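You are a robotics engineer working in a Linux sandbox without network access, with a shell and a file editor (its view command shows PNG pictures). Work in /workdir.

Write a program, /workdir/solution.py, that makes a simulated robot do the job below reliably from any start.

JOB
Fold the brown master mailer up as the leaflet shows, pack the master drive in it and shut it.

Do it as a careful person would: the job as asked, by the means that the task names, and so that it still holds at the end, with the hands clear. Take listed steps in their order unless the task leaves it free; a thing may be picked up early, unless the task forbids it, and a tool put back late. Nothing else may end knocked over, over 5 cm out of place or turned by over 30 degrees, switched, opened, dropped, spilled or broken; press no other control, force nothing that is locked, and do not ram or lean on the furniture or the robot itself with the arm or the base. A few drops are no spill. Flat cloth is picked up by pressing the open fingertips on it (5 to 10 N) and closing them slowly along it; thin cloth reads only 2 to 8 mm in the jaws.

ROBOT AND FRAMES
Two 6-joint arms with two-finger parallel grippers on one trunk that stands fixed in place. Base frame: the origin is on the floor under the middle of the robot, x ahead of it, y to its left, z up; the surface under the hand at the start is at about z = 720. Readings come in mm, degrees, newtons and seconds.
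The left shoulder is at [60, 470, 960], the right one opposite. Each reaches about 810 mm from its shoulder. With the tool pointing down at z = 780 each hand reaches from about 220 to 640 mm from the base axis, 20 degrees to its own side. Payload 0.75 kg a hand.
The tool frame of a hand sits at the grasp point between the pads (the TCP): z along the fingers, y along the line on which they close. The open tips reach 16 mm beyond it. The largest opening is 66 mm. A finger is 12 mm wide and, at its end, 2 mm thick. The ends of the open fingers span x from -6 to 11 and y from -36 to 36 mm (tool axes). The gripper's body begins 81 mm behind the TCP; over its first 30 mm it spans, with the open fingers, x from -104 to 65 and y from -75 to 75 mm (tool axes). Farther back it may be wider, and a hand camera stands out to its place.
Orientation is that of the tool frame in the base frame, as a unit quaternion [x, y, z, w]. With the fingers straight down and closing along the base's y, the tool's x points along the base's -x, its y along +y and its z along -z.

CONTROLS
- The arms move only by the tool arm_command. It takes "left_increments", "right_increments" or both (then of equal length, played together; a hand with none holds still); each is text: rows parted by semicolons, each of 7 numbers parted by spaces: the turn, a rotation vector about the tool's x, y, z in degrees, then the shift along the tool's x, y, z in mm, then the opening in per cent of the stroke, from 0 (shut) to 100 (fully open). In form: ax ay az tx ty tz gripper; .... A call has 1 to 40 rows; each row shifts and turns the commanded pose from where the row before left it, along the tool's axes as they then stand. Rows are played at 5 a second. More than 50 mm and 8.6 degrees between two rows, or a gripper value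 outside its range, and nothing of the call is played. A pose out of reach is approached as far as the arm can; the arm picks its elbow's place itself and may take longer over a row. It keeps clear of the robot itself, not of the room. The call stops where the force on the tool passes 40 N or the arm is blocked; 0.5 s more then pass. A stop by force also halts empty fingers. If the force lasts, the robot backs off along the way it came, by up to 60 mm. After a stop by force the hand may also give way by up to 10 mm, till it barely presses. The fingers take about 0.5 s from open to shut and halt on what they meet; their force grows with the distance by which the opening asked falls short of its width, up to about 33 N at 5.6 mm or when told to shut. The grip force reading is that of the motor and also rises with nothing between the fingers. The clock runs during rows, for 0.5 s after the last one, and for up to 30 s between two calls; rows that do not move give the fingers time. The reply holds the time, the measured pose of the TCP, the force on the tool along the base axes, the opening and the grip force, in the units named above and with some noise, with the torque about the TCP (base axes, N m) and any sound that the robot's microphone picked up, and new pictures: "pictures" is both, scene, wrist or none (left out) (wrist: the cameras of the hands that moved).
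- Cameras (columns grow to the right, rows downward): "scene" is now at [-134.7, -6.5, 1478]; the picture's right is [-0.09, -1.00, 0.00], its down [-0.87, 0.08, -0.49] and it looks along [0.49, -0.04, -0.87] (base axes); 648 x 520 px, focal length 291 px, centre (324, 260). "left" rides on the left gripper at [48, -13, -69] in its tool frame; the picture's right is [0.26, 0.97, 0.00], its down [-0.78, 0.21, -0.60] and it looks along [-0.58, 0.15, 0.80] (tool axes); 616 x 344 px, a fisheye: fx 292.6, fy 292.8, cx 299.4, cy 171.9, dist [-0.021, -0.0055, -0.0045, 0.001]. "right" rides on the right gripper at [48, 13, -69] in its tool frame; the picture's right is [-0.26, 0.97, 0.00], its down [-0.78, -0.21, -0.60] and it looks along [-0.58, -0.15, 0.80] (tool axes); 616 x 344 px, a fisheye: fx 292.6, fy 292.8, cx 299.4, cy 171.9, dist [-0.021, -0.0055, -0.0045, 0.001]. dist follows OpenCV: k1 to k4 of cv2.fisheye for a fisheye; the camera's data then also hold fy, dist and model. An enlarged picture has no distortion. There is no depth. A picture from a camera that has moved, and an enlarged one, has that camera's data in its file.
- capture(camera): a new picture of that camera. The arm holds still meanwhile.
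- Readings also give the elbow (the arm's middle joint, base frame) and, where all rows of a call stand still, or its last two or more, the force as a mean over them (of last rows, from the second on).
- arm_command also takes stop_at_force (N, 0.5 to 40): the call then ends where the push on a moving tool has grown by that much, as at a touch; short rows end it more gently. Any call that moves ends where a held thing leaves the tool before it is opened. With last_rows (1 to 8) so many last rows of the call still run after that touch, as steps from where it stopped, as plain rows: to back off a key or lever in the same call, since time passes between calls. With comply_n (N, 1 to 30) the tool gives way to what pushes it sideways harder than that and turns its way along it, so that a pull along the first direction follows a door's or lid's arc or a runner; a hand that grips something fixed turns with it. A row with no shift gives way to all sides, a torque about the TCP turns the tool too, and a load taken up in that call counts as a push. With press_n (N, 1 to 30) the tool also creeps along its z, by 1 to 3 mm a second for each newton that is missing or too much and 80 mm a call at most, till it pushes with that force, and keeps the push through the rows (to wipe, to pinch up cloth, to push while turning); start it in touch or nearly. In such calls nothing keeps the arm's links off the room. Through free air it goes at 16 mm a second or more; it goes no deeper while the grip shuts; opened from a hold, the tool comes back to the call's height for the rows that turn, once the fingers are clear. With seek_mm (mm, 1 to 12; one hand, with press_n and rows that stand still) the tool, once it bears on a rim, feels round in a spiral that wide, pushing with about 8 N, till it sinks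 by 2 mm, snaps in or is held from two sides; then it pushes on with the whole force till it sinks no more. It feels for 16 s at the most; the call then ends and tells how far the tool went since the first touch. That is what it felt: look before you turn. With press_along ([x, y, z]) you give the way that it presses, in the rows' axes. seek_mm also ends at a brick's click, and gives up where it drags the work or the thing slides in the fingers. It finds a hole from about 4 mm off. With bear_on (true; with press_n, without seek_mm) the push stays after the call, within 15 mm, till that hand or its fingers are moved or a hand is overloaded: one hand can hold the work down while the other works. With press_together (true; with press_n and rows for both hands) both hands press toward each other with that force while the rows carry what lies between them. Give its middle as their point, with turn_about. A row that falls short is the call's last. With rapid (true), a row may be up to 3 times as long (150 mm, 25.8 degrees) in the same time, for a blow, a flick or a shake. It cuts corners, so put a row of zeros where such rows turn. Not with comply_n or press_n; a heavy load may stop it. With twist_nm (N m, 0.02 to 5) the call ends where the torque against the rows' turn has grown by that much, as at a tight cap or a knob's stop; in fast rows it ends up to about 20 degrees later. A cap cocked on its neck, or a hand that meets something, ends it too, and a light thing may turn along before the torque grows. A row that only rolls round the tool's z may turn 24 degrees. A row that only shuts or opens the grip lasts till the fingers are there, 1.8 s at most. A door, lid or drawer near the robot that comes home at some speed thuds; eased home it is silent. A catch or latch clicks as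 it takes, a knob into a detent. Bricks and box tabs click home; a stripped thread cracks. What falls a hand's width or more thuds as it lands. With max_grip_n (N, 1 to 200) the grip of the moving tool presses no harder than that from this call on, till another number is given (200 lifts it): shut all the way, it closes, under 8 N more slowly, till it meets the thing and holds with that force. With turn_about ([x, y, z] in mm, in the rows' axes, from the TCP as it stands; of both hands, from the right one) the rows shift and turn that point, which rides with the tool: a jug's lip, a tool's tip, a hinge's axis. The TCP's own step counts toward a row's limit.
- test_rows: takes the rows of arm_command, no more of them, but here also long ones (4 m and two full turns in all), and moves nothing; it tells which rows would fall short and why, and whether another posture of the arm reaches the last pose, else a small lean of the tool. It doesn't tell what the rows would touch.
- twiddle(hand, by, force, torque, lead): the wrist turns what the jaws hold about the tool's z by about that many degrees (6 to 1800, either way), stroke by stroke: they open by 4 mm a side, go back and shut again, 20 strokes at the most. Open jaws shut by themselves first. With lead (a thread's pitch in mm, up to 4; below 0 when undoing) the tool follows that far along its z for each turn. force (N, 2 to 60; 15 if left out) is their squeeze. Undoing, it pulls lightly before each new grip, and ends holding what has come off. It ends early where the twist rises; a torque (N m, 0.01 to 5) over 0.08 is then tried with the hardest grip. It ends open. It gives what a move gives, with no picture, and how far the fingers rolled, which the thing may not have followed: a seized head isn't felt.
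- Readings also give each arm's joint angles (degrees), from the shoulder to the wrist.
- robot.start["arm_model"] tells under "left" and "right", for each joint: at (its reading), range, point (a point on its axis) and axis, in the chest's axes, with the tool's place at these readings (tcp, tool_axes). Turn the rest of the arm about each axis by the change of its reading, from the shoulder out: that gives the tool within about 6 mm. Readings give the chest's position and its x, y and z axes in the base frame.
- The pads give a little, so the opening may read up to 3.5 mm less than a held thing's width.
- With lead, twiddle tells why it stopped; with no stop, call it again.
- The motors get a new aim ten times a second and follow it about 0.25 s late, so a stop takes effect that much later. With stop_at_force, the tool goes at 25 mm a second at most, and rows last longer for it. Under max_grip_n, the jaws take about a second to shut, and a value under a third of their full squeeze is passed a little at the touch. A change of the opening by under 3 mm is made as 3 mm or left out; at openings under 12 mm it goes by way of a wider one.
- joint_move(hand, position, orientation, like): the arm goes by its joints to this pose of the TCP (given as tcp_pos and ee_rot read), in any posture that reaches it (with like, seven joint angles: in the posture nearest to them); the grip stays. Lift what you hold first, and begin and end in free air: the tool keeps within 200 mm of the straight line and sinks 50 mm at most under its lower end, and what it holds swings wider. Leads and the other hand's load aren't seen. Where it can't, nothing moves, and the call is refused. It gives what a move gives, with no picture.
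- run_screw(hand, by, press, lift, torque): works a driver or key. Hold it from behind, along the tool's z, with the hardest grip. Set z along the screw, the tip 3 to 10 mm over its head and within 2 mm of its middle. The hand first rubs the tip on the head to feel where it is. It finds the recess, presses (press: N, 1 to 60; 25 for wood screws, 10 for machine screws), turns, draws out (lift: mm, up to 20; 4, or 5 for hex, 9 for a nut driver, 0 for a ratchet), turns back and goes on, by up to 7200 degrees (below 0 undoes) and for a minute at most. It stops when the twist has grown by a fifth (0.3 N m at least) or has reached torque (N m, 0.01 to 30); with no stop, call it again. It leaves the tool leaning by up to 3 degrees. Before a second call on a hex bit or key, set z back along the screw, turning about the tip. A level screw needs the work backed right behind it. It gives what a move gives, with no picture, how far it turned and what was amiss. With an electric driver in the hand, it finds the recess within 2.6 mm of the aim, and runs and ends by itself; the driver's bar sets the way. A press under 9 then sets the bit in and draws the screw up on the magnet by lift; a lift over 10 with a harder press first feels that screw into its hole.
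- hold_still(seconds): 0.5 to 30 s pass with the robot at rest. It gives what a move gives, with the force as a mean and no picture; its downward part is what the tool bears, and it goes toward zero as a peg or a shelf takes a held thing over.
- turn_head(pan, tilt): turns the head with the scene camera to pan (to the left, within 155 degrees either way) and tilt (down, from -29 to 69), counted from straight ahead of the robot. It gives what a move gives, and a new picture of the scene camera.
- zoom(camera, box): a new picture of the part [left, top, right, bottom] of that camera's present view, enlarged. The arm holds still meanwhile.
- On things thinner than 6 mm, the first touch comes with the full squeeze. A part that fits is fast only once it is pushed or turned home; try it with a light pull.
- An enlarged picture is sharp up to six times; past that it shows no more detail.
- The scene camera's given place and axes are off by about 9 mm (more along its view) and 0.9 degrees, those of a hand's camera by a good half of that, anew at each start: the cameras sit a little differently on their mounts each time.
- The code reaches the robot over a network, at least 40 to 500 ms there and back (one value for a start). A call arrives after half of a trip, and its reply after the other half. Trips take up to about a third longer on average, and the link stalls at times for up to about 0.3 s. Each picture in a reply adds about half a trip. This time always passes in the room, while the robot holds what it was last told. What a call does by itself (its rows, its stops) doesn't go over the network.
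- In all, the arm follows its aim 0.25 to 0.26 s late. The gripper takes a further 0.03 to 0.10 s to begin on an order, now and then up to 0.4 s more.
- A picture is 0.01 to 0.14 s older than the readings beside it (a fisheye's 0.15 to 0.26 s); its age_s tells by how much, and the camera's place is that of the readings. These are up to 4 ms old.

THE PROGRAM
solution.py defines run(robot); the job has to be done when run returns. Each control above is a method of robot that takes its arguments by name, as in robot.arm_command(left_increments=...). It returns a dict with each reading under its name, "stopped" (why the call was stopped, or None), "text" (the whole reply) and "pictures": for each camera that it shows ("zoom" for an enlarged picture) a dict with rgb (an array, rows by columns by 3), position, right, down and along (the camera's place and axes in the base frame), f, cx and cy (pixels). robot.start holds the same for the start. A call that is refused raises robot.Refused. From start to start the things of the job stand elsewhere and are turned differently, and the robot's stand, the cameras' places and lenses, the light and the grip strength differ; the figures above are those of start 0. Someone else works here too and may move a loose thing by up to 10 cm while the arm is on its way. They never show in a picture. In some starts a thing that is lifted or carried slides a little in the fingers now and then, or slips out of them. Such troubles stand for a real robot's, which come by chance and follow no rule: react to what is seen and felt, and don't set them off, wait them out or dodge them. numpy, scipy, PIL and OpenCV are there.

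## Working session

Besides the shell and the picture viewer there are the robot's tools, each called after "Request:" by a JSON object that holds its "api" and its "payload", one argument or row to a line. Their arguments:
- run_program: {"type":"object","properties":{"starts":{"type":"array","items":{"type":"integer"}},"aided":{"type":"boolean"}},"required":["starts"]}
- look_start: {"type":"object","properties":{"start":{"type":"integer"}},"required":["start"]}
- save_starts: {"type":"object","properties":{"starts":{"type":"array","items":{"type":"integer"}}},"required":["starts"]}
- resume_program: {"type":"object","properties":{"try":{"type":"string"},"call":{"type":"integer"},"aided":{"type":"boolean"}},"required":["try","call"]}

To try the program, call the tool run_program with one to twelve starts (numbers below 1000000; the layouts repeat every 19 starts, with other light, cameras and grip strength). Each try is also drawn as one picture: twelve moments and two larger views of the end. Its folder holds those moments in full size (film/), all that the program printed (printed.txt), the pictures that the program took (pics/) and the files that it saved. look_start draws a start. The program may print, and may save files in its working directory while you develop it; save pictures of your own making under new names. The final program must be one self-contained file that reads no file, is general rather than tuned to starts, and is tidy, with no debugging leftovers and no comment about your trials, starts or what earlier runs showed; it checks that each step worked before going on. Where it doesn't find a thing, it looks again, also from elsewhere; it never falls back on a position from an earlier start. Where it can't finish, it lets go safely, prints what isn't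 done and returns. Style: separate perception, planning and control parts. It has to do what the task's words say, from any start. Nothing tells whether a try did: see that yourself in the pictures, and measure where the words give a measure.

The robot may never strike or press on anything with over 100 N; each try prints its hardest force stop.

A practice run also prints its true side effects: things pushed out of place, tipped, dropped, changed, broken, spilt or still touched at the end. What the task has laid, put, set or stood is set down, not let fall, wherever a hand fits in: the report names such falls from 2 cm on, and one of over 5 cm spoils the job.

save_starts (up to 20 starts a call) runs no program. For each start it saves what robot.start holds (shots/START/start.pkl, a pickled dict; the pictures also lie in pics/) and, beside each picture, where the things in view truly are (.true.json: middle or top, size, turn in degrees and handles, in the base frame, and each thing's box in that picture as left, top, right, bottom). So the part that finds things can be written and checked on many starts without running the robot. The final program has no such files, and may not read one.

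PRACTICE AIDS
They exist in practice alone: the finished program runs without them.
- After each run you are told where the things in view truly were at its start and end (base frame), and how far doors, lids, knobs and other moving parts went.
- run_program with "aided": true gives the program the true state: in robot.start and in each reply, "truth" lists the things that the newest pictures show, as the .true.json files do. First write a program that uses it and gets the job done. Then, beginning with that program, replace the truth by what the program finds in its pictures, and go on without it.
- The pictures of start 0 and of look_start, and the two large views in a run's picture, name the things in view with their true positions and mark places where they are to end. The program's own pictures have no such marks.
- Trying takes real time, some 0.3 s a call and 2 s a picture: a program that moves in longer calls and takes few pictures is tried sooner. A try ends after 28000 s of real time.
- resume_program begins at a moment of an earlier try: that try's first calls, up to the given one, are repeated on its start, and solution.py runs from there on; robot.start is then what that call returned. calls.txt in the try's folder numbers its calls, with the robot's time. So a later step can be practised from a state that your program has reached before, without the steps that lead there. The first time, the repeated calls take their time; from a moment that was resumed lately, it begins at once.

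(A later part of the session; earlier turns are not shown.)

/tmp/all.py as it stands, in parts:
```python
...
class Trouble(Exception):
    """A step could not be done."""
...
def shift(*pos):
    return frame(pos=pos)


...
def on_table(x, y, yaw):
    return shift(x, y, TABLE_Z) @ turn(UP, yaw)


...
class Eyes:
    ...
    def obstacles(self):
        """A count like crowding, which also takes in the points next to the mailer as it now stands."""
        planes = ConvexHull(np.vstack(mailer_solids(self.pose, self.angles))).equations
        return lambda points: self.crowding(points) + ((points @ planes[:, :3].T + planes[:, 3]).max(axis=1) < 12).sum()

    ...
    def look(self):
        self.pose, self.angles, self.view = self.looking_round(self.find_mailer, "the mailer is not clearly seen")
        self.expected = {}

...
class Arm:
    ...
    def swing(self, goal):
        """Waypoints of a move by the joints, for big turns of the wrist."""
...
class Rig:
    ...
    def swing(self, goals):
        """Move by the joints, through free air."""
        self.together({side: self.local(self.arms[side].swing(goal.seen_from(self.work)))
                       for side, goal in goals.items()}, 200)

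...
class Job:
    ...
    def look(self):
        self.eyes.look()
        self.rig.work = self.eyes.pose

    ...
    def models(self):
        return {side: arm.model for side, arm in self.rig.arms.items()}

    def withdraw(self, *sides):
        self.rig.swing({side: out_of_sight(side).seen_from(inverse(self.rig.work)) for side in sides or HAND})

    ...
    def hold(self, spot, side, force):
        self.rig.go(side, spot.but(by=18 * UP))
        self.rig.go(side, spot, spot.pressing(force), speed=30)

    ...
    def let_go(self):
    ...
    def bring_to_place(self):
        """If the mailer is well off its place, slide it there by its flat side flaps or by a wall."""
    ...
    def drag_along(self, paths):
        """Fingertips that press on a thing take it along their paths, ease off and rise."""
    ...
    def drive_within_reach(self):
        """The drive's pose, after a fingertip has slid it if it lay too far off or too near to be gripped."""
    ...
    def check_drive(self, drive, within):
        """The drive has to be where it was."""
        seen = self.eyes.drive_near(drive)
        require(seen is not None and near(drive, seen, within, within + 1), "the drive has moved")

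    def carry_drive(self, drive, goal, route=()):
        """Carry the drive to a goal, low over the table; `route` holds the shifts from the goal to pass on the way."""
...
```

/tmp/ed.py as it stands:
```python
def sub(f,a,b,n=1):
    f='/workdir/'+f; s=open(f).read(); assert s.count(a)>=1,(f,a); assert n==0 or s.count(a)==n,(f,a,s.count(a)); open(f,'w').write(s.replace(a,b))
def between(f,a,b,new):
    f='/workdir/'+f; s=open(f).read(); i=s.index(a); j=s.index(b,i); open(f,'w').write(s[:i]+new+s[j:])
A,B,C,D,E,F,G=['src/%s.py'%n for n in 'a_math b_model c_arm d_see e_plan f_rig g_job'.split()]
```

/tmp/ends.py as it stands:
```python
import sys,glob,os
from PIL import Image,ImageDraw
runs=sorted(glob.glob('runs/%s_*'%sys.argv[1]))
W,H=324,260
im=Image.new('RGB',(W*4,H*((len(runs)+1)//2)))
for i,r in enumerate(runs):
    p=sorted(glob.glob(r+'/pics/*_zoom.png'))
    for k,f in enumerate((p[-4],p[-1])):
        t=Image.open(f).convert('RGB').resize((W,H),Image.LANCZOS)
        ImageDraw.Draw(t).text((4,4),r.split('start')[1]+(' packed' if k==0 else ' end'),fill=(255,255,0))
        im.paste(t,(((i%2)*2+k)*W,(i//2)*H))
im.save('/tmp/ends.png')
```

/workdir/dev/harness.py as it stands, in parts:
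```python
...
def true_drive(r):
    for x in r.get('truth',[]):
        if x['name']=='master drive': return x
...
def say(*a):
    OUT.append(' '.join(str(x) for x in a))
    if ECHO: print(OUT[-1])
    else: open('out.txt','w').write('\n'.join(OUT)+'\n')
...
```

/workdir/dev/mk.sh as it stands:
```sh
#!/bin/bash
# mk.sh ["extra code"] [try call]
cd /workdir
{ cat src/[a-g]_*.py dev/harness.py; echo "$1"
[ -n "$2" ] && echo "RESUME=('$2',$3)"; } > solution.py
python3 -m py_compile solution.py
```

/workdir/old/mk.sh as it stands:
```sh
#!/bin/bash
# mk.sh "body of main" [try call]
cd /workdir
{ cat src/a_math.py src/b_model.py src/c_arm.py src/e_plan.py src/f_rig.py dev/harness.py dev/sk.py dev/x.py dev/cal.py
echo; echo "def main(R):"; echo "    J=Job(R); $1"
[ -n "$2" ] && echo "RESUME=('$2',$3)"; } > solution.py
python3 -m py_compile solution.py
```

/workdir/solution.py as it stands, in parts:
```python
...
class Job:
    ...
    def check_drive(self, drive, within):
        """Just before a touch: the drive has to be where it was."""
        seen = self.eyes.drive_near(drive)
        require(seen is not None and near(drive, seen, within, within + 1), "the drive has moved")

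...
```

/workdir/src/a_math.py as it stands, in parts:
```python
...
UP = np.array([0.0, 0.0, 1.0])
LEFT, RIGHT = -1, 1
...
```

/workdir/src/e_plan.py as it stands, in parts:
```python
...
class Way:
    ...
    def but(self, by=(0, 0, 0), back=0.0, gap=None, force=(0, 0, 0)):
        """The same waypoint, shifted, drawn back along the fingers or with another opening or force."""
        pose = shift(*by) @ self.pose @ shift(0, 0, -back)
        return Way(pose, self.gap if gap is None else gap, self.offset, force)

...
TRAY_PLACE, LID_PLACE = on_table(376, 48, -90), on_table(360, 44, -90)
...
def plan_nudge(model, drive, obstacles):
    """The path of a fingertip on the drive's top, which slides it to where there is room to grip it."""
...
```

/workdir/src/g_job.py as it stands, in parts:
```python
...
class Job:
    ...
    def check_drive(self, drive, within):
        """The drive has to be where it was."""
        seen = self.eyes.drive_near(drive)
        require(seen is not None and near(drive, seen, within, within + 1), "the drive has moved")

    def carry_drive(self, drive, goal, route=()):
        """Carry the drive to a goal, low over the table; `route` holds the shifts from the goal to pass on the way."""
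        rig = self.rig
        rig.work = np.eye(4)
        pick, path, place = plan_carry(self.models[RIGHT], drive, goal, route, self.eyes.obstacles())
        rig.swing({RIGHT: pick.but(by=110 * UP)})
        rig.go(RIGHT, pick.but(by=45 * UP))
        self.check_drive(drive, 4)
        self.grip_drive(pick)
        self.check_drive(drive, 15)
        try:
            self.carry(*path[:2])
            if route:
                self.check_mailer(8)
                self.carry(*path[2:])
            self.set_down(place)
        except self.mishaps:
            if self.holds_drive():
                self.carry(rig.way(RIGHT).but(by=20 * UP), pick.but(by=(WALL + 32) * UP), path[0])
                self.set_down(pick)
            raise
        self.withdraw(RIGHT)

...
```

```bash
cd /workdir; grep -E 'cal ([0-9]|1[012]) ' runs/04[3-7]*/out.txt runs/05[0-2]*/out.txt | cut -c1-170; python3 /tmp/ends.py 053
```

```text
runs/043_start82/out.txt:   cal 12 [-0.3 -0.   0.5 -2.1 -0.1 -0.8 -0.6 -0.  -0.3  3.8 -2.1  1.9 -3.8  6.2  0.5 -2.8] [] 1.5s
runs/045_start101/out.txt:   cal 7 [ -0.6   0.    0.1  -2.1  -0.2  -0.4  -0.7  -0.1  -0.9   2.7  -2.   -2.1 -11.6   7.6   0.4  -3.4] [] 1.7s
runs/045_start110/out.txt:   cal 6 [ -0.8   0.6  -0.7   4.1  -0.6   1.8   2.    0.3  -0.1  -6.5   1.3  -2.9   6.2 -21.4  -0.8  -2.4] [] 1.6s
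runs/046_start110/out.txt:   cal 6 [ -0.8   0.6  -0.7   4.1  -0.6   1.8   2.    0.3  -0.1  -6.5   1.3  -2.9   6.2 -21.4  -0.8  -2.4] [] 1.6s
runs/047_start101/out.txt:   cal 7 [ -0.6  -0.1   0.2  -2.   -0.1  -0.5  -0.7  -0.   -0.9   2.5  -2.1  -2.3 -11.7   7.3   0.5  -3.2] [] 1.9s
runs/047_start110/out.txt:   cal 7 [ -0.7   0.6  -0.7   3.9  -0.7   1.9   1.9   0.4  -0.   -6.5   1.4  -2.9   5.5 -22.3  -0.9  -2.4] [] 1.8s
runs/050_start101/out.txt:   cal 7 [ -0.6   0.    0.1  -2.1  -0.2  -0.4  -0.7  -0.1  -0.9   2.7  -2.   -2.1 -11.6   7.6   0.4  -3.4] [] 1.6s
runs/051_start148/out.txt:   cal 11 [ -0.8   0.6  -0.8   4.   -0.7   1.6   1.8   0.4   0.2  -6.7   0.8  -4.4   0.5 -12.9  -0.9  -2.8] [] 1.9s
```

View /tmp/ends.png

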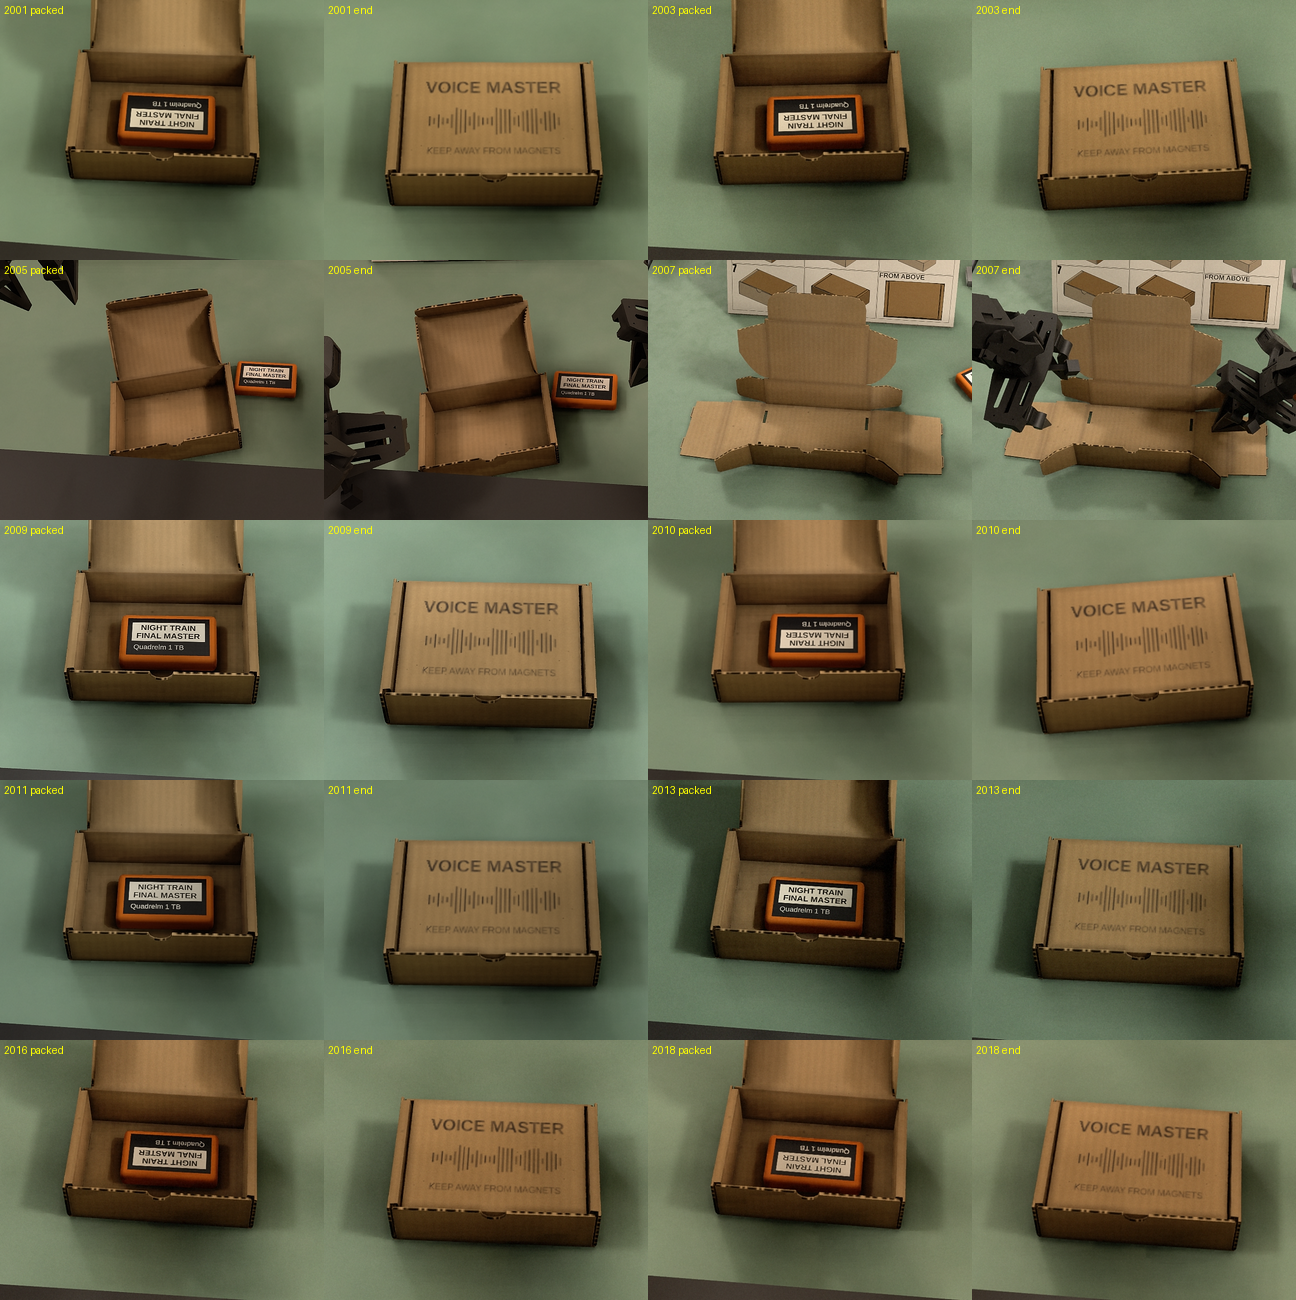

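```bash
cd /workdir; cat > /tmp/fx2.py <<'E'
_J2=Job
_CASES={(319,-111):('far',575,-105,-82),(440,25):('put',505,-28,-80),(388,-261):('put',385,-102,-90),(467,-90):('moved',),(510,-174):('put',470,-60,-110)}
class Job(_J2):
    def __init__(s,robot):
        _J2.__init__(s,robot); c=true_drive(robot.start)['centre']
        s.case=min(_CASES.items(),key=lambda kv:np.hypot(kv[0][0]-c[0],kv[0][1]-c[1]))[1]; say('## case',s.case); s.fake=s.case[0]=='moved'
    def steps(s):
        t=_J2.steps(s); return t[:11]+[('fixture',s.fixture)]+t[11:]
    def check_mailer(s,within):
        _J2.check_mailer(s,within)
        if within==8 and s.fake: s.fake=False; raise Trouble('test: the mailer has moved')
    def fixture(s):
        if s.case[0]=='moved': return
        rig,eyes=s.rig,s.eyes; s.let_go(); s.withdraw(); s.look()
        s.place=shift(0,90,0)@LID_PLACE; s.bring_to_place(); goal=on_table(*s.case[1:])
        if s.case[0]=='put': s.carry_drive(s.drive_within_reach(),goal)
        else:
            s.carry_drive(s.drive_within_reach(),shift(505-goal[0,3],0,0)@goal); rig.work=np.eye(4)
            path=[w.but(by=(6,0,0)) for w in plan_nudge(s.models[RIGHT],goal,eyes.obstacles())[::-1]]
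            rig.swing({RIGHT:path[0].but(by=90*UP)}); s.hold(path[0],RIGHT,8); s.drag_along({RIGHT:path}); s.withdraw(RIGHT)
        s.look(); s.place=LID_PLACE; s.bring_to_place(); say('## fixture done')
E
dev/mk.sh "$(cat /tmp/fx2.py)"
```

```text
(no output)
```

Request:
{"api": "run_program", "payload": {
  "starts": [162,167,171,158,164],
  "aided": true
}}

```text
start 162: the program ran to its end; ended at 195 s after 111 calls; force stops 0; side effects: none; picture: runs/054_start162/film.png
truly, at the start (base frame, mm): brown master mailer middle [304.0, 232.0, 721.0], turned -86.0 degrees; master drive middle [319.0, -111.0, 730.0], turned -27.0 degrees; brown master mailer inside top [308.0, 232.0, 723.0], turned -86.0 degrees; brown master mailer right inner wall middle [317.0, 58.0, 721.0], turned to 0.0 degrees (shut 90.0, open 0.0); brown master mailer right wall top middle [315.0, 87.0, 721.0], turned to 0.0 degrees (shut 90.0, open 0.0); brown master mailer left inner wall middle [292.0, 406.0, 721.0], turned to 0.0 degrees (shut 90.0, open 0.0); brown master mailer right outer wall middle [313.0, 117.0, 721.0], turned to -0.0 degrees (shut 90.0, open 0.0); brown master mailer left wall top middle [294.0, 376.0, 721.0], turned to 0.0 degrees (shut 90.0, open 0.0); brown master mailer right front ear middle [231.0, 117.0, 721.0], turned to -0.0 degrees (shut 90.0, open 0.0); brown master mailer left back ear middle [378.0, 347.0, 721.0], turned to 0.0 degrees (shut 90.0, open 0.0); brown master mailer left outer wall middle [296.0, 347.0, 721.0], turned to -0.0 degrees (shut 90.0, open 0.0); brown master mailer right back ear middle [394.0, 128.0, 721.0], turned to 0.0 degrees (shut 90.0, open 0.0); brown master mailer left lid wing middle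 [463.0, 339.0, 721.0], turned to 0.0 degrees (shut 90.0, open 0.0); brown master mailer left front ear middle [215.0, 335.0, 721.0], turned to -0.0 degrees (shut 90.0, open 0.0); microphone grille middle [270.0, -245.0, 753.0], turned -90.0 degrees; brown master mailer front wall middle [222.0, 226.0, 721.0], turned to 0.0 degrees (shut 90.0, open 0.0)
truly, at the end (base frame, mm): brown master mailer middle [304.0, 232.0, 721.0], turned -86.0 degrees; master drive middle [320.0, -110.0, 730.0], turned -27.0 degrees; brown master mailer inside top [308.0, 232.0, 723.0], turned -86.0 degrees; microphone grille middle [270.0, -245.0, 753.0], turned -90.0 degrees; microphone capsule middle [360.0, -245.0, 745.0], turned -90.0 degrees; microphone sleeve middle [450.0, -245.0, 768.0], turned -90.0 degrees; brown master mailer left outer wall middle [296.0, 347.0, 721.0], turned to -0.0 degrees (shut 90.0, open 0.0); brown master mailer left wall top middle [294.0, 376.0, 721.0], turned to 0.0 degrees (shut 90.0, open 0.0); brown master mailer left back ear middle [378.0, 347.0, 721.0], turned to 0.0 degrees (shut 90.0, open 0.0); brown master mailer left inner wall middle [292.0, 406.0, 721.0], turned to 0.0 degrees (shut 90.0, open 0.0); brown master mailer left front ear middle [215.0, 335.0, 721.0], turned to -0.0 degrees (shut 90.0, open 0.0); valve microphone chassis middle [380.0, -385.0, 796.0], turned -90.0 degrees; brown master mailer back wall middle [387.0, 238.0, 721.0], turned to -0.0 degrees (shut 90.0, open 0.0); brown master mailer front wall middle [222.0, 226.0, 721.0], turned to 0.0 degrees (shut 90.0, open 0.0); brown master mailer left lid wing middle [463.0, 339.0, 721.0], turned to 0.0 degrees (shut 90.0, open 0.0); brown master mailer lid middle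 [468.0, 243.0, 721.0], turned to -0.0 degrees (shut 90.0, open 0.0)
truly, parts that move: brown master mailer right inner wall turns from 90 (shut) to 0 (open) degrees: 0 at the start, 0 to 0 on the way, 0 at the end; brown master mailer right wall top turns from 90 (shut) to 0 (open) degrees: 0 at the start, 0 to 0 on the way, 0 at the end; brown master mailer left inner wall turns from 90 (shut) to 0 (open) degrees: 0 at the start, 0 to 0 on the way, 0 at the end; brown master mailer right outer wall turns from 90 (shut) to 0 (open) degrees: -0 at the start, -0 to -0 on the way, -0 at the end; brown master mailer left wall top turns from 90 (shut) to 0 (open) degrees: 0 at the start, 0 to 0 on the way, 0 at the end; brown master mailer right front ear turns from 90 (shut) to 0 (open) degrees: -0 at the start, -0 to -0 on the way, -0 at the end; brown master mailer left back ear turns from 90 (shut) to 0 (open) degrees: 0 at the start, 0 to 0 on the way, 0 at the end; brown master mailer left outer wall turns from 90 (shut) to 0 (open) degrees: -0 at the start, -0 to -0 on the way, -0 at the end
laying the blank out: the drive has moved
laying the blank out: the drive has moved
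laying the blank out: the drive has moved
laying the blank out: the drive has moved
Not done: laying the blank out, raising the back wall, raising the front wall, folding the left ears in, folding the right ears in, rolling the right side wall in, rolling the left side wall in, folding the left wing, folding the right wing, folding the tuck flap, fixture, packing the drive, shutting the lid

start 167: the program ran to its end; ended at 136 s after 103 calls; force stops 0; side effects: none; picture: runs/054_start167/film.png
truly, at the start (base frame, mm): brown master mailer middle [290.0, 245.0, 721.0], turned -53.0 degrees; master drive middle [440.0, 25.0, 730.0], turned 52.0 degrees; brown master mailer inside top [293.0, 247.0, 723.0], turned -53.0 degrees; brown master mailer right front ear middle [290.0, 108.0, 721.0], turned to -0.0 degrees (shut 90.0, open 0.0); brown master mailer right inner wall middle [394.0, 105.0, 721.0], turned to 0.0 degrees (shut 90.0, open 0.0); brown master mailer right wall top middle [377.0, 128.0, 721.0], turned to 0.0 degrees (shut 90.0, open 0.0); brown master mailer right outer wall middle [359.0, 152.0, 721.0], turned to -0.0 degrees (shut 90.0, open 0.0); brown master mailer front wall middle [224.0, 195.0, 721.0], turned to 0.0 degrees (shut 90.0, open 0.0); brown master mailer left back ear middle [290.0, 381.0, 721.0], turned to 0.0 degrees (shut 90.0, open 0.0); brown master mailer back wall middle [357.0, 294.0, 721.0], turned to -0.0 degrees (shut 90.0, open 0.0); brown master mailer left lid wing middle [366.0, 421.0, 721.0], turned to 0.0 degrees (shut 90.0, open 0.0); brown master mailer left outer wall middle [222.0, 337.0, 721.0], turned to -0.0 degrees (shut 90.0, open 0.0); brown master mailer lid middle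 [422.0, 343.0, 721.0], turned to -0.0 degrees (shut 90.0, open 0.0); brown master mailer right back ear middle [421.0, 206.0, 721.0], turned to 0.0 degrees (shut 90.0, open 0.0); brown master mailer left wall top middle [204.0, 361.0, 721.0], turned to 0.0 degrees (shut 90.0, open 0.0); microphone grille middle [220.0, -245.0, 753.0], turned -90.0 degrees
truly, at the end (base frame, mm): brown master mailer middle [290.0, 245.0, 721.0], turned -53.0 degrees; master drive middle [447.0, 25.0, 730.0], turned 52.0 degrees; brown master mailer inside top [293.0, 247.0, 723.0], turned -53.0 degrees; microphone sleeve middle [400.0, -245.0, 768.0], turned -90.0 degrees; microphone grille middle [220.0, -245.0, 753.0], turned -90.0 degrees; microphone capsule middle [310.0, -245.0, 745.0], turned -90.0 degrees; brown master mailer left back ear middle [290.0, 381.0, 721.0], turned to 0.0 degrees (shut 90.0, open 0.0); brown master mailer back wall middle [357.0, 294.0, 721.0], turned to -0.0 degrees (shut 90.0, open 0.0); valve microphone chassis middle [330.0, -385.0, 796.0], turned -90.0 degrees; brown master mailer left outer wall middle [222.0, 337.0, 721.0], turned to -0.0 degrees (shut 90.0, open 0.0); brown master mailer left wall top middle [204.0, 361.0, 721.0], turned to 0.0 degrees (shut 90.0, open 0.0); brown master mailer left lid wing middle [366.0, 421.0, 721.0], turned to 0.0 degrees (shut 90.0, open 0.0); brown master mailer lid middle [422.0, 343.0, 721.0], turned to -0.0 degrees (shut 90.0, open 0.0); brown master mailer left inner wall middle [186.0, 384.0, 721.0], turned to 0.0 degrees (shut 90.0, open 0.0); brown master mailer left front ear middle [159.0, 284.0, 721.0], turned to -0.0 degrees (shut 90.0, open 0.0); brown master mailer front wall middle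 [224.0, 195.0, 721.0], turned to 0.0 degrees (shut 90.0, open 0.0)
truly, parts that move: brown master mailer right front ear turns from 90 (shut) to 0 (open) degrees: -0 at the start, -0 to -0 on the way, -0 at the end; brown master mailer right inner wall turns from 90 (shut) to 0 (open) degrees: 0 at the start, 0 to 0 on the way, 0 at the end; brown master mailer right wall top turns from 90 (shut) to 0 (open) degrees: 0 at the start, 0 to 0 on the way, 0 at the end; brown master mailer right outer wall turns from 90 (shut) to 0 (open) degrees: -0 at the start, -0 to -0 on the way, -0 at the end; brown master mailer front wall turns from 90 (shut) to 0 (open) degrees: 0 at the start, 0 to 0 on the way, 0 at the end; brown master mailer left back ear turns from 90 (shut) to 0 (open) degrees: 0 at the start, 0 to 0 on the way, 0 at the end; brown master mailer back wall turns from 90 (shut) to 0 (open) degrees: -0 at the start, -0 to -0 on the way, -0 at the end; brown master mailer left lid wing turns from 90 (shut) to 0 (open) degrees: 0 at the start, 0 to 0 on the way, 0 at the end
laying the blank out: the drive has moved
laying the blank out: the drive has moved
laying the blank out: the drive has moved
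laying the blank out: the drive has moved
Not done: laying the blank out, raising the back wall, raising the front wall, folding the left ears in, folding the right ears in, rolling the right side wall in, rolling the left side wall in, folding the left wing, folding the right wing, folding the tuck flap, fixture, packing the drive, shutting the lid

start 171: the program ran to its end; ended at 742 s after 306 calls; force stops 0; side effects: none; picture: runs/054_start171/film.png
truly, at the start (base frame, mm): brown master mailer middle [308.0, 22.0, 721.0], turned -62.0 degrees; master drive middle [388.0, -261.0, 730.0], turned -3.0 degrees; brown master mailer inside top [311.0, 24.0, 723.0], turned -62.0 degrees; microphone sleeve middle [450.0, -395.0, 768.0], turned -90.0 degrees; microphone capsule middle [360.0, -395.0, 745.0], turned -90.0 degrees; microphone grille middle [270.0, -395.0, 753.0], turned -90.0 degrees; brown master mailer right inner wall middle [390.0, -132.0, 721.0], turned to 0.0 degrees (shut 90.0, open 0.0); brown master mailer right wall top middle [376.0, -106.0, 721.0], turned to 0.0 degrees (shut 90.0, open 0.0); brown master mailer right front ear middle [288.0, -113.0, 721.0], turned to -0.0 degrees (shut 90.0, open 0.0); brown master mailer right outer wall middle [362.0, -79.0, 721.0], turned to -0.0 degrees (shut 90.0, open 0.0); brown master mailer left back ear middle [328.0, 157.0, 721.0], turned to 0.0 degrees (shut 90.0, open 0.0); brown master mailer back wall middle [381.0, 61.0, 721.0], turned to -0.0 degrees (shut 90.0, open 0.0); brown master mailer left outer wall middle [254.0, 123.0, 721.0], turned to -0.0 degrees (shut 90.0, open 0.0); valve microphone chassis middle [380.0, -535.0, 796.0], turned -90.0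 degrees; brown master mailer right back ear middle [432.0, -36.0, 721.0], turned to 0.0 degrees (shut 90.0, open 0.0); brown master mailer left lid wing middle [408.0, 185.0, 721.0], turned to 0.0 degrees (shut 90.0, open 0.0)
truly, at the end (base frame, mm): brown master mailer middle [357.0, 42.0, 721.0], turned -89.0 degrees; master drive middle [360.0, 42.0, 733.0], turned -89.0 degrees; brown master mailer inside top [361.0, 42.0, 723.0], turned -89.0 degrees; microphone grille middle [270.0, -395.0, 753.0], turned -90.0 degrees; microphone capsule middle [360.0, -395.0, 745.0], turned -90.0 degrees; microphone sleeve middle [450.0, -395.0, 768.0], turned -90.0 degrees; brown master mailer left wall top middle [356.0, 128.0, 775.0], turned to 78.4 degrees (shut 90.0, open 0.0); brown master mailer left outer wall middle [356.0, 131.0, 748.0], turned to 89.6 degrees (shut 90.0, open 0.0); brown master mailer left front ear middle [324.0, 127.0, 747.0], turned to 89.5 degrees (shut 90.0, open 0.0); brown master mailer left inner wall middle [356.0, 124.0, 750.0], turned to 100.7 degrees (shut 90.0, open 0.0); brown master mailer left lid wing middle [356.0, 116.0, 753.0], turned to 98.7 degrees (shut 90.0, open 0.0); brown master mailer right wall top middle [359.0, -43.0, 775.0], turned to 84.0 degrees (shut 90.0, open 0.0); brown master mailer left back ear middle [387.0, 128.0, 746.0], turned to 89.5 degrees (shut 90.0, open 0.0); brown master mailer right front ear middle [327.0, -43.0, 747.0], turned to 89.5 degrees (shut 90.0, open 0.0); brown master mailer right outer wall middle [359.0, -46.0, 748.0], turned to 89.5 degrees (shut 90.0, open 0.0); brown master mailer right inner wall middle [359.0, -39.0, 749.0], turned to 95.1 degrees (shut 90.0, open 0.0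)
truly, parts that move: brown master mailer right inner wall turns from 90 (shut) to 0 (open) degrees: 0 at the start, -7.7 to 95.2 on the way, 95.1 at the end; brown master mailer right wall top turns from 90 (shut) to 0 (open) degrees: 0 at the start, -10.4 to 98.7 on the way, 84 at the end; brown master mailer right front ear turns from 90 (shut) to 0 (open) degrees: -0 at the start, -23.4 to 172 on the way, 89.5 at the end; brown master mailer right outer wall turns from 90 (shut) to 0 (open) degrees: -0 at the start, -0 to 90.6 on the way, 89.5 at the end; brown master mailer left back ear turns from 90 (shut) to 0 (open) degrees: 0 at the start, -36 to 160.3 on the way, 89.5 at the end; brown master mailer back wall turns from 90 (shut) to 0 (open) degrees: -0 at the start, -0.1 to 92.3 on the way, 91.4 at the end; brown master mailer left outer wall turns from 90 (shut) to 0 (open) degrees: -0 at the start, -0.1 to 90.5 on the way, 89.6 at the end; brown master mailer right back ear turns from 90 (shut) to 0 (open) degrees: 0 at the start, -17 to 162.3 on the way, 89.5 at the end
The mailer is folded, packed and shut.

start 158: the program ran to its end; ended at 774 s after 291 calls; force stops 0; side effects: none; picture: runs/054_start158/film.png
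truly, at the start (base frame, mm): brown master mailer middle [278.0, 118.0, 721.0], turned -83.0 degrees; master drive middle [467.0, -90.0, 730.0], turned 107.0 degrees; brown master mailer inside top [282.0, 118.0, 723.0], turned -83.0 degrees; red scrap tray middle [410.0, -585.0, 731.0], turned -90.0 degrees; valve holder middle [290.0, -565.0, 728.0], turned -90.0 degrees; brown master mailer left lid wing middle [432.0, 232.0, 721.0], turned to 0.0 degrees (shut 90.0, open 0.0); brown master mailer left back ear middle [347.0, 236.0, 721.0], turned to 0.0 degrees (shut 90.0, open 0.0); brown master mailer left inner wall middle [258.0, 291.0, 721.0], turned to 0.0 degrees (shut 90.0, open 0.0); brown master mailer left wall top middle [262.0, 261.0, 721.0], turned to 0.0 degrees (shut 90.0, open 0.0); brown master mailer left outer wall middle [265.0, 232.0, 721.0], turned to -0.0 degrees (shut 90.0, open 0.0); brown master mailer lid middle [442.0, 137.0, 721.0], turned to -0.0 degrees (shut 90.0, open 0.0); valve microphone chassis middle [380.0, -435.0, 796.0], turned -90.0 degrees; brown master mailer back wall middle [361.0, 127.0, 721.0], turned to -0.0 degrees (shut 90.0, open 0.0); brown master mailer tuck flap middle [519.0, 146.0, 721.0], turned to -0.0 degrees (shut 90.0, open 0.0); brown master mailer left front ear middle [185.0, 217.0, 721.0], turned to -0.0 degrees (shut 90.0, open 0.0); microphone leaflet middle [689.0, -435.0, 853.0], turned -90.0 degrees
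truly, at the end (base frame, mm): brown master mailer middle [358.0, 33.0, 721.0], turned -88.0 degrees; master drive middle [362.0, 33.0, 733.0], turned 92.0 degrees; brown master mailer inside top [362.0, 33.0, 723.0], turned -88.0 degrees; microphone grille middle [270.0, -295.0, 753.0], turned -90.0 degrees; microphone capsule middle [360.0, -295.0, 745.0], turned -90.0 degrees; microphone sleeve middle [450.0, -295.0, 768.0], turned -90.0 degrees; brown master mailer left wall top middle [355.0, 118.0, 775.0], turned to 80.2 degrees (shut 90.0, open 0.0); valve microphone chassis middle [380.0, -435.0, 796.0], turned -90.0 degrees; brown master mailer right wall top middle [361.0, -52.0, 775.0], turned to 83.9 degrees (shut 90.0, open 0.0); brown master mailer left outer wall middle [355.0, 122.0, 748.0], turned to 89.6 degrees (shut 90.0, open 0.0); brown master mailer left front ear middle [323.0, 117.0, 747.0], turned to 89.5 degrees (shut 90.0, open 0.0); brown master mailer left inner wall middle [355.0, 114.0, 750.0], turned to 98.9 degrees (shut 90.0, open 0.0); brown master mailer left lid wing middle [355.0, 106.0, 753.0], turned to 102.2 degrees (shut 90.0, open 0.0); brown master mailer left back ear middle [386.0, 119.0, 746.0], turned to 89.5 degrees (shut 90.0, open 0.0); brown master mailer right front ear middle [329.0, -53.0, 747.0], turned to 89.5 degrees (shut 90.0, open 0.0); brown master mailer right outer wall middle [362.0, -55.0, 748.0], turned to 89.5 degrees (shut 90.0, open 0.0)
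truly, parts that move: brown master mailer left lid wing turns from 90 (shut) to 0 (open) degrees: 0 at the start, -34.7 to 172 on the way, 102.2 at the end; brown master mailer left back ear turns from 90 (shut) to 0 (open) degrees: 0 at the start, -41.7 to 163.4 on the way, 89.5 at the end; brown master mailer left inner wall turns from 90 (shut) to 0 (open) degrees: 0 at the start, 0 to 104.2 on the way, 98.9 at the end; brown master mailer left wall top turns from 90 (shut) to 0 (open) degrees: 0 at the start, 0 to 98.9 on the way, 80.2 at the end; brown master mailer left outer wall turns from 90 (shut) to 0 (open) degrees: -0 at the start, -0 to 90.5 on the way, 89.6 at the end; brown master mailer lid turns from 90 (shut) to 0 (open) degrees: -0 at the start, -76.7 to 91 on the way, 91 at the end; brown master mailer back wall turns from 90 (shut) to 0 (open) degrees: -0 at the start, -0.1 to 92.4 on the way, 91.4 at the end; brown master mailer tuck flap turns from 90 (shut) to 0 (open) degrees: -0 at the start, -0 to 117.1 on the way, 88.5 at the end
folding the right wing: the wing does not stay folded
packing the drive: test: the mailer has moved
The mailer is folded, packed and shut.

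start 164: the program ran to its end; ended at 735 s after 284 calls; force stops 0; side effects: none; picture: runs/054_start164/film.png
truly, at the start (base frame, mm): brown master mailer middle [315.0, 104.0, 721.0], turned -88.0 degrees; master drive middle [510.0, -174.0, 730.0], turned -57.0 degrees; brown master mailer inside top [319.0, 104.0, 723.0], turned -88.0 degrees; brown master mailer left back ear middle [392.0, 217.0, 721.0], turned to 0.0 degrees (shut 90.0, open 0.0); brown master mailer right inner wall middle [322.0, -70.0, 721.0], turned to 0.0 degrees (shut 90.0, open 0.0); brown master mailer right back ear middle [401.0, -2.0, 721.0], turned to 0.0 degrees (shut 90.0, open 0.0); brown master mailer right wall top middle [321.0, -41.0, 721.0], turned to 0.0 degrees (shut 90.0, open 0.0); brown master mailer left outer wall middle [310.0, 219.0, 721.0], turned to -0.0 degrees (shut 90.0, open 0.0); brown master mailer back wall middle [398.0, 107.0, 721.0], turned to -0.0 degrees (shut 90.0, open 0.0); brown master mailer left wall top middle [309.0, 249.0, 721.0], turned to 0.0 degrees (shut 90.0, open 0.0); brown master mailer right outer wall middle [320.0, -11.0, 721.0], turned to -0.0 degrees (shut 90.0, open 0.0); brown master mailer left lid wing middle [477.0, 207.0, 721.0], turned to 0.0 degrees (shut 90.0, open 0.0); brown master mailer left inner wall middle [308.0, 278.0, 721.0], turned to 0.0 degrees (shut 90.0, open 0.0); brown master mailer right lid wing middle [484.0, 14.0, 721.0], turned to 0.0 degrees (shut 90.0, open 0.0); brown master mailer lid middle [479.0, 110.0, 721.0], turned to -0.0 degrees (shut 90.0, open 0.0); brown master mailer left front ear middle [229.0, 210.0, 721.0], turned to -0.0 degrees (shut 90.0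, open 0.0)
truly, at the end (base frame, mm): brown master mailer middle [342.0, 47.0, 721.0], turned -92.0 degrees; master drive middle [342.0, 47.0, 733.0], turned -93.0 degrees; brown master mailer inside top [346.0, 46.0, 723.0], turned -92.0 degrees; microphone grille middle [270.0, -345.0, 753.0], turned -90.0 degrees; microphone capsule middle [360.0, -345.0, 745.0], turned -90.0 degrees; microphone sleeve middle [450.0, -345.0, 768.0], turned -90.0 degrees; brown master mailer left wall top middle [344.0, 132.0, 775.0], turned to 82.4 degrees (shut 90.0, open 0.0); brown master mailer left outer wall middle [344.0, 135.0, 748.0], turned to 89.5 degrees (shut 90.0, open 0.0); brown master mailer left front ear middle [312.0, 133.0, 747.0], turned to 89.5 degrees (shut 90.0, open 0.0); brown master mailer left inner wall middle [344.0, 128.0, 749.0], turned to 96.7 degrees (shut 90.0, open 0.0); brown master mailer left lid wing middle [344.0, 121.0, 753.0], turned to 98.3 degrees (shut 90.0, open 0.0); brown master mailer left back ear middle [376.0, 131.0, 746.0], turned to 89.5 degrees (shut 90.0, open 0.0); brown master mailer right wall top middle [339.0, -39.0, 775.0], turned to 81.3 degrees (shut 90.0, open 0.0); brown master mailer right outer wall middle [339.0, -42.0, 748.0], turned to 89.5 degrees (shut 90.0, open 0.0); brown master mailer right front ear middle [307.0, -38.0, 747.0], turned to 89.5 degrees (shut 90.0, open 0.0); valve microphone chassis middle [380.0, -485.0, 796.0], turned -90.0 degrees
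truly, parts that move: brown master mailer left back ear turns from 90 (shut) to 0 (open) degrees: 0 at the start, -28.6 to 161.7 on the way, 89.5 at the end; brown master mailer right inner wall turns from 90 (shut) to 0 (open) degrees: 0 at the start, -6.8 to 99.9 on the way, 97.9 at the end; brown master mailer right back ear turns from 90 (shut) to 0 (open) degrees: 0 at the start, -13.1 to 162.6 on the way, 89.5 at the end; brown master mailer right wall top turns from 90 (shut) to 0 (open) degrees: 0 at the start, -9 to 98.1 on the way, 81.3 at the end; brown master mailer left outer wall turns from 90 (shut) to 0 (open) degrees: -0 at the start, -0 to 90.5 on the way, 89.5 at the end; brown master mailer back wall turns from 90 (shut) to 0 (open) degrees: -0 at the start, -0.1 to 91.7 on the way, 91.3 at the end; brown master mailer left wall top turns from 90 (shut) to 0 (open) degrees: 0 at the start, 0 to 98.8 on the way, 82.4 at the end; brown master mailer right outer wall turns from 90 (shut) to 0 (open) degrees: -0 at the start, -0 to 90.5 on the way, 89.5 at the end
The mailer is folded, packed and shut.
```

```bash
cd /workdir; for s in 162 167 171 158 164; do echo "== $s"; grep -E '^   drive|^##|edge' runs/054_start$s/out.txt | cut -c1-150; done; ls runs/054_start162/pics/*zoom.png | xargs -n1 basename | tr '\n' ' '
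```

```text
== 162
## case ('far', 575, -105, -82)
   drive 318.1 -113.1 -26 ([319.0, -111.0, 730.0], -27.0, 0)
   drive 318.1 -113.1 -26 ([319.0, -111.0, 730.0], -27.0, 0)
   drive 318.2 -113.1 -26 ([319.0, -111.0, 730.0], -27.0, 0)
   drive 318.3 -113.0 -26 ([319.0, -111.0, 730.0], -27.0, 0)
   drive 303.9 -103.7 -26 ([319.0, -111.0, 731.0], -27.0, 0)
## laying the blank out: the drive has moved
   drive 318.5 -112.9 -26 ([319.0, -111.0, 730.0], -27.0, 0)
   drive 318.5 -112.9 -26 ([319.0, -111.0, 730.0], -27.0, 0)
   drive 318.6 -112.8 -26 ([319.0, -111.0, 730.0], -27.0, 0)
   drive 304.2 -103.4 -27 ([320.0, -111.0, 730.0], -27.0, 0)
## laying the blank out: the drive has moved
   drive 318.8 -112.7 -26 ([320.0, -111.0, 730.0], -27.0, 0)
   drive 318.8 -112.7 -26 ([320.0, -111.0, 730.0], -27.0, 0)
   drive 318.7 -112.5 -26 ([320.0, -111.0, 730.0], -27.0, 0)
   drive 302.4 -103.4 -27 ([319.0, -112.0, 730.0], -26.0, 0)
## laying the blank out: the drive has moved
   drive 318.8 -113.2 -26 ([320.0, -111.0, 730.0], -27.0, 0)
   drive 318.6 -113.2 -26 ([320.0, -111.0, 730.0], -27.0, 0)
   drive 318.8 -113.1 -26 ([320.0, -111.0, 730.0], -27.0, 0)
   drive None ([320.0, -110.0, 731.0], -27.0, 0)
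## laying the blank out: the drive has moved
## Not done: laying the blank out, raising the back wall, raising the front wall, folding the left ears in, folding the right ears in, rolling the rig
== 167
## case ('put', 505, -28, -80)
   drive 438.8 19.6 51 ([440.0, 25.0, 730.0], 52.0, 0)
   drive 438.8 19.6 51 ([440.0, 25.0, 730.0], 52.0, 0)
   drive 438.8 19.6 51 ([440.0, 25.0, 730.0], 52.0, 0)
   drive 439.1 19.5 51 ([440.0, 25.0, 730.0], 52.0, 0)
   drive None ([442.0, 25.0, 731.0], 52.0, 1)
## laying the blank out: the drive has moved
   drive 441.5 19.6 51 ([442.0, 25.0, 730.0], 52.0, 0)
   drive 441.4 19.6 51 ([442.0, 25.0, 730.0], 52.0, 0)
   drive 441.8 19.5 51 ([442.0, 25.0, 730.0], 52.0, 0)
   drive None ([443.0, 25.0, 731.0], 52.0, 0)
## laying the blank out: the drive has moved
   drive 442.4 20.0 51 ([443.0, 26.0, 730.0], 52.0, 0)
   drive 442.3 20.0 51 ([443.0, 26.0, 730.0], 52.0, 0)
   drive 442.7 20.0 51 ([443.0, 26.0, 730.0], 52.0, 0)
   drive None ([445.0, 25.0, 730.0], 52.0, 0)
## laying the blank out: the drive has moved
   drive 444.4 19.7 51 ([445.0, 25.0, 730.0], 52.0, 0)
   drive 444.4 19.7 51 ([445.0, 25.0, 730.0], 52.0, 0)
   drive 444.7 19.6 51 ([445.0, 25.0, 730.0], 52.0, 0)
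   drive None ([447.0, 24.0, 731.0], 52.0, 0)
## laying the blank out: the drive has moved
## Not done: laying the blank out, raising the back wall, raising the front wall, folding the left ears in, folding the right ears in, rolling the rig
== 171
## case ('put', 385, -102, -90)
   drive 384.6 -252.0 -3 ([388.0, -261.0, 730.0], -3.0, 0)
   drive 384.6 -252.0 -3 ([388.0, -261.0, 730.0], -3.0, 0)
   drive 384.6 -252.0 -3 ([388.0, -261.0, 730.0], -3.0, 0)
   drive 384.9 -252.3 -4 ([388.0, -261.0, 730.0], -3.0, 0)
   drive 385.3 -252.6 -4 ([389.0, -258.0, 731.0], -3.0, 0)
   drive 490.4 -180.8 89 ([494.0, -189.0, 730.0], -90.0, 0)
   edge F 85.5 86.5
   edge lfe -3.0 -9.5
   edge lfe 90.0 83.6
   edge rfe -1.5 -9.5
   edge rfe 90.0 91.7
   drive 491.4 -180.7 89 ([494.0, -189.0, 730.0], -90.0, 0)
   drive 491.8 -181.0 90 ([494.0, -189.0, 730.0], -90.0, 0)
   drive 492.8 -181.0 90 ([493.0, -188.0, 730.0], -90.0, 0)
## fixture done
   drive None ([386.0, -109.0, 730.0], -90.0, 0)
   drive 384.1 -102.5 90 ([386.0, -109.0, 730.0], -90.0, 0)
   drive 384.1 -102.8 90 ([386.0, -109.0, 730.0], -90.0, 0)
   drive 384.2 -103.1 -90 ([386.0, -109.0, 730.0], -90.0, 0)
   drive 384.4 -103.1 -90 ([386.0, -109.0, 731.0], -90.0, 0)
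   drive 365.3 82.3 -88 ([366.0, 77.0, 733.0], -88.0, 0)
## The mailer is folded, packed and shut.
== 158
## case ('moved',)
   drive 473.4 -83.0 -72 ([467.0, -90.0, 730.0], -73.0, 0)
   drive 473.4 -82.9 -72 ([467.0, -90.0, 730.0], -73.0, 0)
   drive 473.4 -82.9 -72 ([467.0, -90.0, 730.0], -73.0, 0)
   drive 473.3 -83.0 -72 ([467.0, -90.0, 730.0], -73.0, 0)
   drive 477.3 -81.8 -72 ([470.0, -89.0, 730.0], -73.0, 0)
   drive 495.7 -124.0 89 ([489.0, -131.0, 730.0], 88.0, 0)
   edge F 85.5 87.5
   edge lfe -4.5 -12.0
   edge lfe 90.0 84.6
   edge rfe -7.5 -12.0
   edge rfe 94.5 91.6
## folding the right wing: the wing does not stay folded
   drive None ([489.0, -131.0, 730.0], 88.0, 0)
   drive 494.7 -124.7 89 ([489.0, -131.0, 730.0], 88.0, 0)
   drive 494.7 -124.6 89 ([489.0, -131.0, 730.0], 88.0, 0)
   drive 494.6 -124.9 89 ([489.0, -131.0, 730.0], 88.0, 0)
   drive 501.8 -124.6 -89 ([496.0, -131.0, 731.0], 88.0, 0)
## packing the drive: test: the mailer has moved
   drive None ([495.0, -132.0, 730.0], 88.0, 0)
   drive 500.5 -125.4 89 ([495.0, -132.0, 730.0], 88.0, 0)
   drive 500.5 -125.4 89 ([495.0, -132.0, 730.0], 88.0, 0)
   drive 500.6 -125.6 89 ([495.0, -132.0, 730.0], 88.0, 0)
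   drive 505.4 -125.5 -89 ([501.0, -131.0, 731.0], 88.0, 0)
   drive 368.8 42.4 -88 ([365.0, 38.0, 733.0], -88.0, 0)
## The mailer is folded, packed and shut.
== 164
## case ('put', 470, -60, -110)
   drive 515.1 -170.7 -56 ([510.0, -174.0, 730.0], -57.0, 0)
   drive 515.1 -170.7 -56 ([510.0, -174.0, 730.0], -57.0, 0)
   edge F 85.5 86.4
   edge lfe -3.0 -9.3
   edge lfe 88.5 84.5
   edge rfe -4.5 -9.3
   edge rfe 94.5 91.3
   drive 515.7 -170.7 -56 ([510.0, -174.0, 730.0], -57.0, 0)
   drive 515.9 -170.9 -56 ([510.0, -174.0, 730.0], -57.0, 0)
   drive 519.1 -169.1 -57 ([514.0, -172.0, 731.0], -57.0, 0)
## fixture done
   drive None ([468.0, -61.0, 730.0], 69.0, 0)
   drive 473.1 -58.3 70 ([468.0, -61.0, 730.0], 69.0, 0)
   drive 473.1 -58.7 70 ([468.0, -61.0, 730.0], 69.0, 0)
   drive 473.2 -58.9 70 ([468.0, -61.0, 730.0], 69.0, 0)
   drive 473.2 -58.1 70 ([470.0, -61.0, 731.0], 69.0, 0)
   drive 357.0 124.5 90 ([354.0, 125.0, 733.0], 89.0, 0)
## The mailer is folded, packed and shut.
005_zoom.png 006_zoom.png 009_zoom.png 011_zoom.png 014_zoom.png 017_zoom.png 019_zoom.png 022_zoom.png 024_zoom.png 026_zoom.png 029_zoom.png 030_zoom.png 031_zoom.png 032_zoom.png 033_zoom.png 035_zoom.png 036_zoom.png 037_zoom.png 038_zoom.png 043_zoom.png 047_zoom.png 060_zoom.png 061_zoom.png 062_zoom.png 063_zoom.png 064_zoom.png 069_zoom.png 073_zoom.png 085_zoom.png 086_zoom.png 087_zoom.png 088_zoom.png 089_zoom.png 094_zoom.png 097_zoom.png 110_zoom.png 111_zoom.png 112_zoom.png 113_zoom.png 114_zoom.png 119_zoom.png 122_zoom.png 
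```

```bash
cd /workdir; python3 - <<'E'
import sys; sys.path.insert(0,'/tmp')
from ed import *
sub(G,'''        self.check_drive(drive, 15)
''','')
sub(G,'"""The drive has to be where it was."""','"""Just before a touch: the drive has to be where it was."""')
E
n=$(grep -n 'does not stay folded' runs/054_start158/out.txt | cut -d: -f1); sed -n "$((n-22)),$((n+36))p" runs/054_start158/out.txt | cut -c1-210
```

```text
175 484 hold 
176 492 wing lid=-9 lw=103 |l -154 60 148 e 0 1 -1 F -2 -4 1 o55 
   see 177 sh 0.99 d(-4.1 4.2 0.5) lw 100/103
178 496 let_go (377 42 -92) |r 87 -64 113 e 1 2 1 F 3 -2 3 o36 
179 503 steady |l -147 -33 125 e 2 1 0 F -3 -2 2 o40 |r 187 -25 132 e 1 1 2 F 2 -2 2 o0 
   see 180 sh 0.88 d(-4.4 4.1 0.2) 
181 508 steady (378 43 -92) |l -88 -1 36 e 0 1 -1 F 3 1 -6 o8 
   see 182 sh 0.95 d(-4.8 3.9 0.0) 
183 510 slide (356 38 -90) |l -88 -1 36 e 1 1 -1 F -3 -2 3 o8 
184 512 slide (355 39 -90) |l -88 -1 36 e 0 0 -1 F -3 -1 -2 o8 
   see 185 sh 0.90 d(-4.9 4.4 -0.0) 
186 519 wing (355 40 -89) |r 152 77 177 e 1 2 2 F -2 4 -0 o66 
187 522 wing (355 41 -89) |r 95 70 124 e -1 1 1 F -2 2 -0 o2 
188 530 wing (354 40 -89) rw=107 |r 64 48 127 e -2 -2 2 F -3 3 -1 o2 
189 537 wing (354 41 -90) rw=58 |r 156 80 178 e 0 2 3 F -2 3 1 o56 
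   see 190 sh 0.93 d(-4.9 4.3 0.1) rw 58/58
191 539 wing (354 41 -89) |r 116 68 126 e -1 0 4 F -3 4 -1 o56 
192 542 wing (374 47 -77 t6) rw=82 |r 69 38 123 e 6 3 0 F -5 6 -2 o24 
193 544 wing (368 49 -83 t3) lid=-10 rw=106 |r 69 52 122 e 7 5 -1 F -5 3 -1 o0 
194 547 hold 
195 551 wing (357 43 -88) rw=55 |r 146 64 150 e 1 1 1 F 2 -4 2 o57 
   see 196 sh 0.98 d(-4.9 4.2 -0.0) rw 55/55
## folding the right wing: the wing does not stay folded
197 554 draw_back (356 43 -88) |l -87 0 37 e -3 -1 -0 F 1 0 1 o32 
198 556 draw_back |l -84 -27 75 e 1 2 -1 F -4 -1 2 o32 
199 557 rise |l -136 -26 151 e 2 1 1 F -3 -1 2 o32 
200 561 withdraw |l -277 -36 240 e 1 1 0 F 0 -1 2 o66 
201 563 draw_back |r 146 65 151 e 1 0 3 F 2 -3 0 o66 
202 565 draw_back |r 171 72 195 e 2 3 2 F 1 0 2 o66 
203 566 rise |r 171 73 195 e 2 3 2 F 0 -1 2 o66 
204 570 withdraw |r 303 -54 242 e 2 2 2 F 2 -3 1 o66 
   see 205 sh 0.98 d(-4.4 4.7 0.3) 
206 576 steady |l -147 -37 124 e 2 0 -1 F 0 0 -2 o39 |r 185 -22 131 e -1 2 1 F -1 1 -1 o0 
   see 207 sh 0.97 d(-4.6 4.7 0.2) 
208 581 steady (357 44 -88) |l -88 0 35 e 1 2 -2 F 0 0 -5 o8 
   see 209 sh 0.98 d(-4.9 4.3 0.3) 
210 583 slide (355 41 -90) |l -88 0 35 e -1 1 -2 F 1 2 -2 o8 
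211 584 slide (356 40 -90) |l -88 0 35 e 0 2 -2 F 2 0 -5 o8 
   see 212 sh 0.94 d(-5.0 4.4 0.1) 
213 591 wing |r 151 82 177 e 1 3 3 F -2 4 0 o66 
214 592 wing |r 116 72 126 e -1 2 3 F -2 2 -0 o56 
215 595 wing (358 41 -89 t1) lid=-14 rw=141 |r 56 73 122 e 6 5 -0 F -7 6 0 o24 
216 598 wing lid=-9 rw=172 |r 53 71 123 e 3 4 0 F -5 2 -1 o5 
217 601 hold 
218 605 wing (358 40 -89) rw=100 |r 145 70 150 e 3 1 1 F 1 -1 2 o57 
   see 219 sh 0.98 d(-5.5 4.3 0.0) rw 101/100
220 608 tuck |r 91 90 226 e 1 3 -0 F -3 4 1 o64 
221 612 tuck |r 6 82 184 e 0 2 2 F -4 4 -0 o2 
222 615 tuck (359 41 -89) B=86 lid=-76 tuck=117 |r 6 157 92 e -1 1 4 F -1 1 -5 o2 
223 620 hold 
224 624 tuck (359 40 -89) B=89 lid=-45 tuck=68 |r 37 109 200 e 1 1 1 F 4 -4 1 o40 
225 626 tuck |r 146 80 220 e 1 2 1 F 2 -3 -0 o40 
   see 226 sh 0.99 d(-5.3 4.2 0.3) lid -48/-45 tuck 73/68
227 630 let_go |l -147 -39 123 e 1 1 -2 F -5 0 3 o36 
228 635 withdraw |l -279 -46 240 e 2 0 0 F -1 0 3 o64 |r 300 -49 242 e 0 3 2 F 1 -2 0 o65 
   see 229 sh 0.98 d(-4.5 4.3 0.3) lid -49/-44
   drive None ([489.0, -131.0, 730.0], 88.0, 0)
   drive 494.7 -124.7 89 ([489.0, -131.0, 730.0], 88.0, 0)
   drive 494.7 -124.6 89 ([489.0, -131.0, 730.0], 88.0, 0)
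```

```bash
cd /workdir; dev/mk.sh "$(cat /tmp/fx2.py)"
```

```text
(no output)
```

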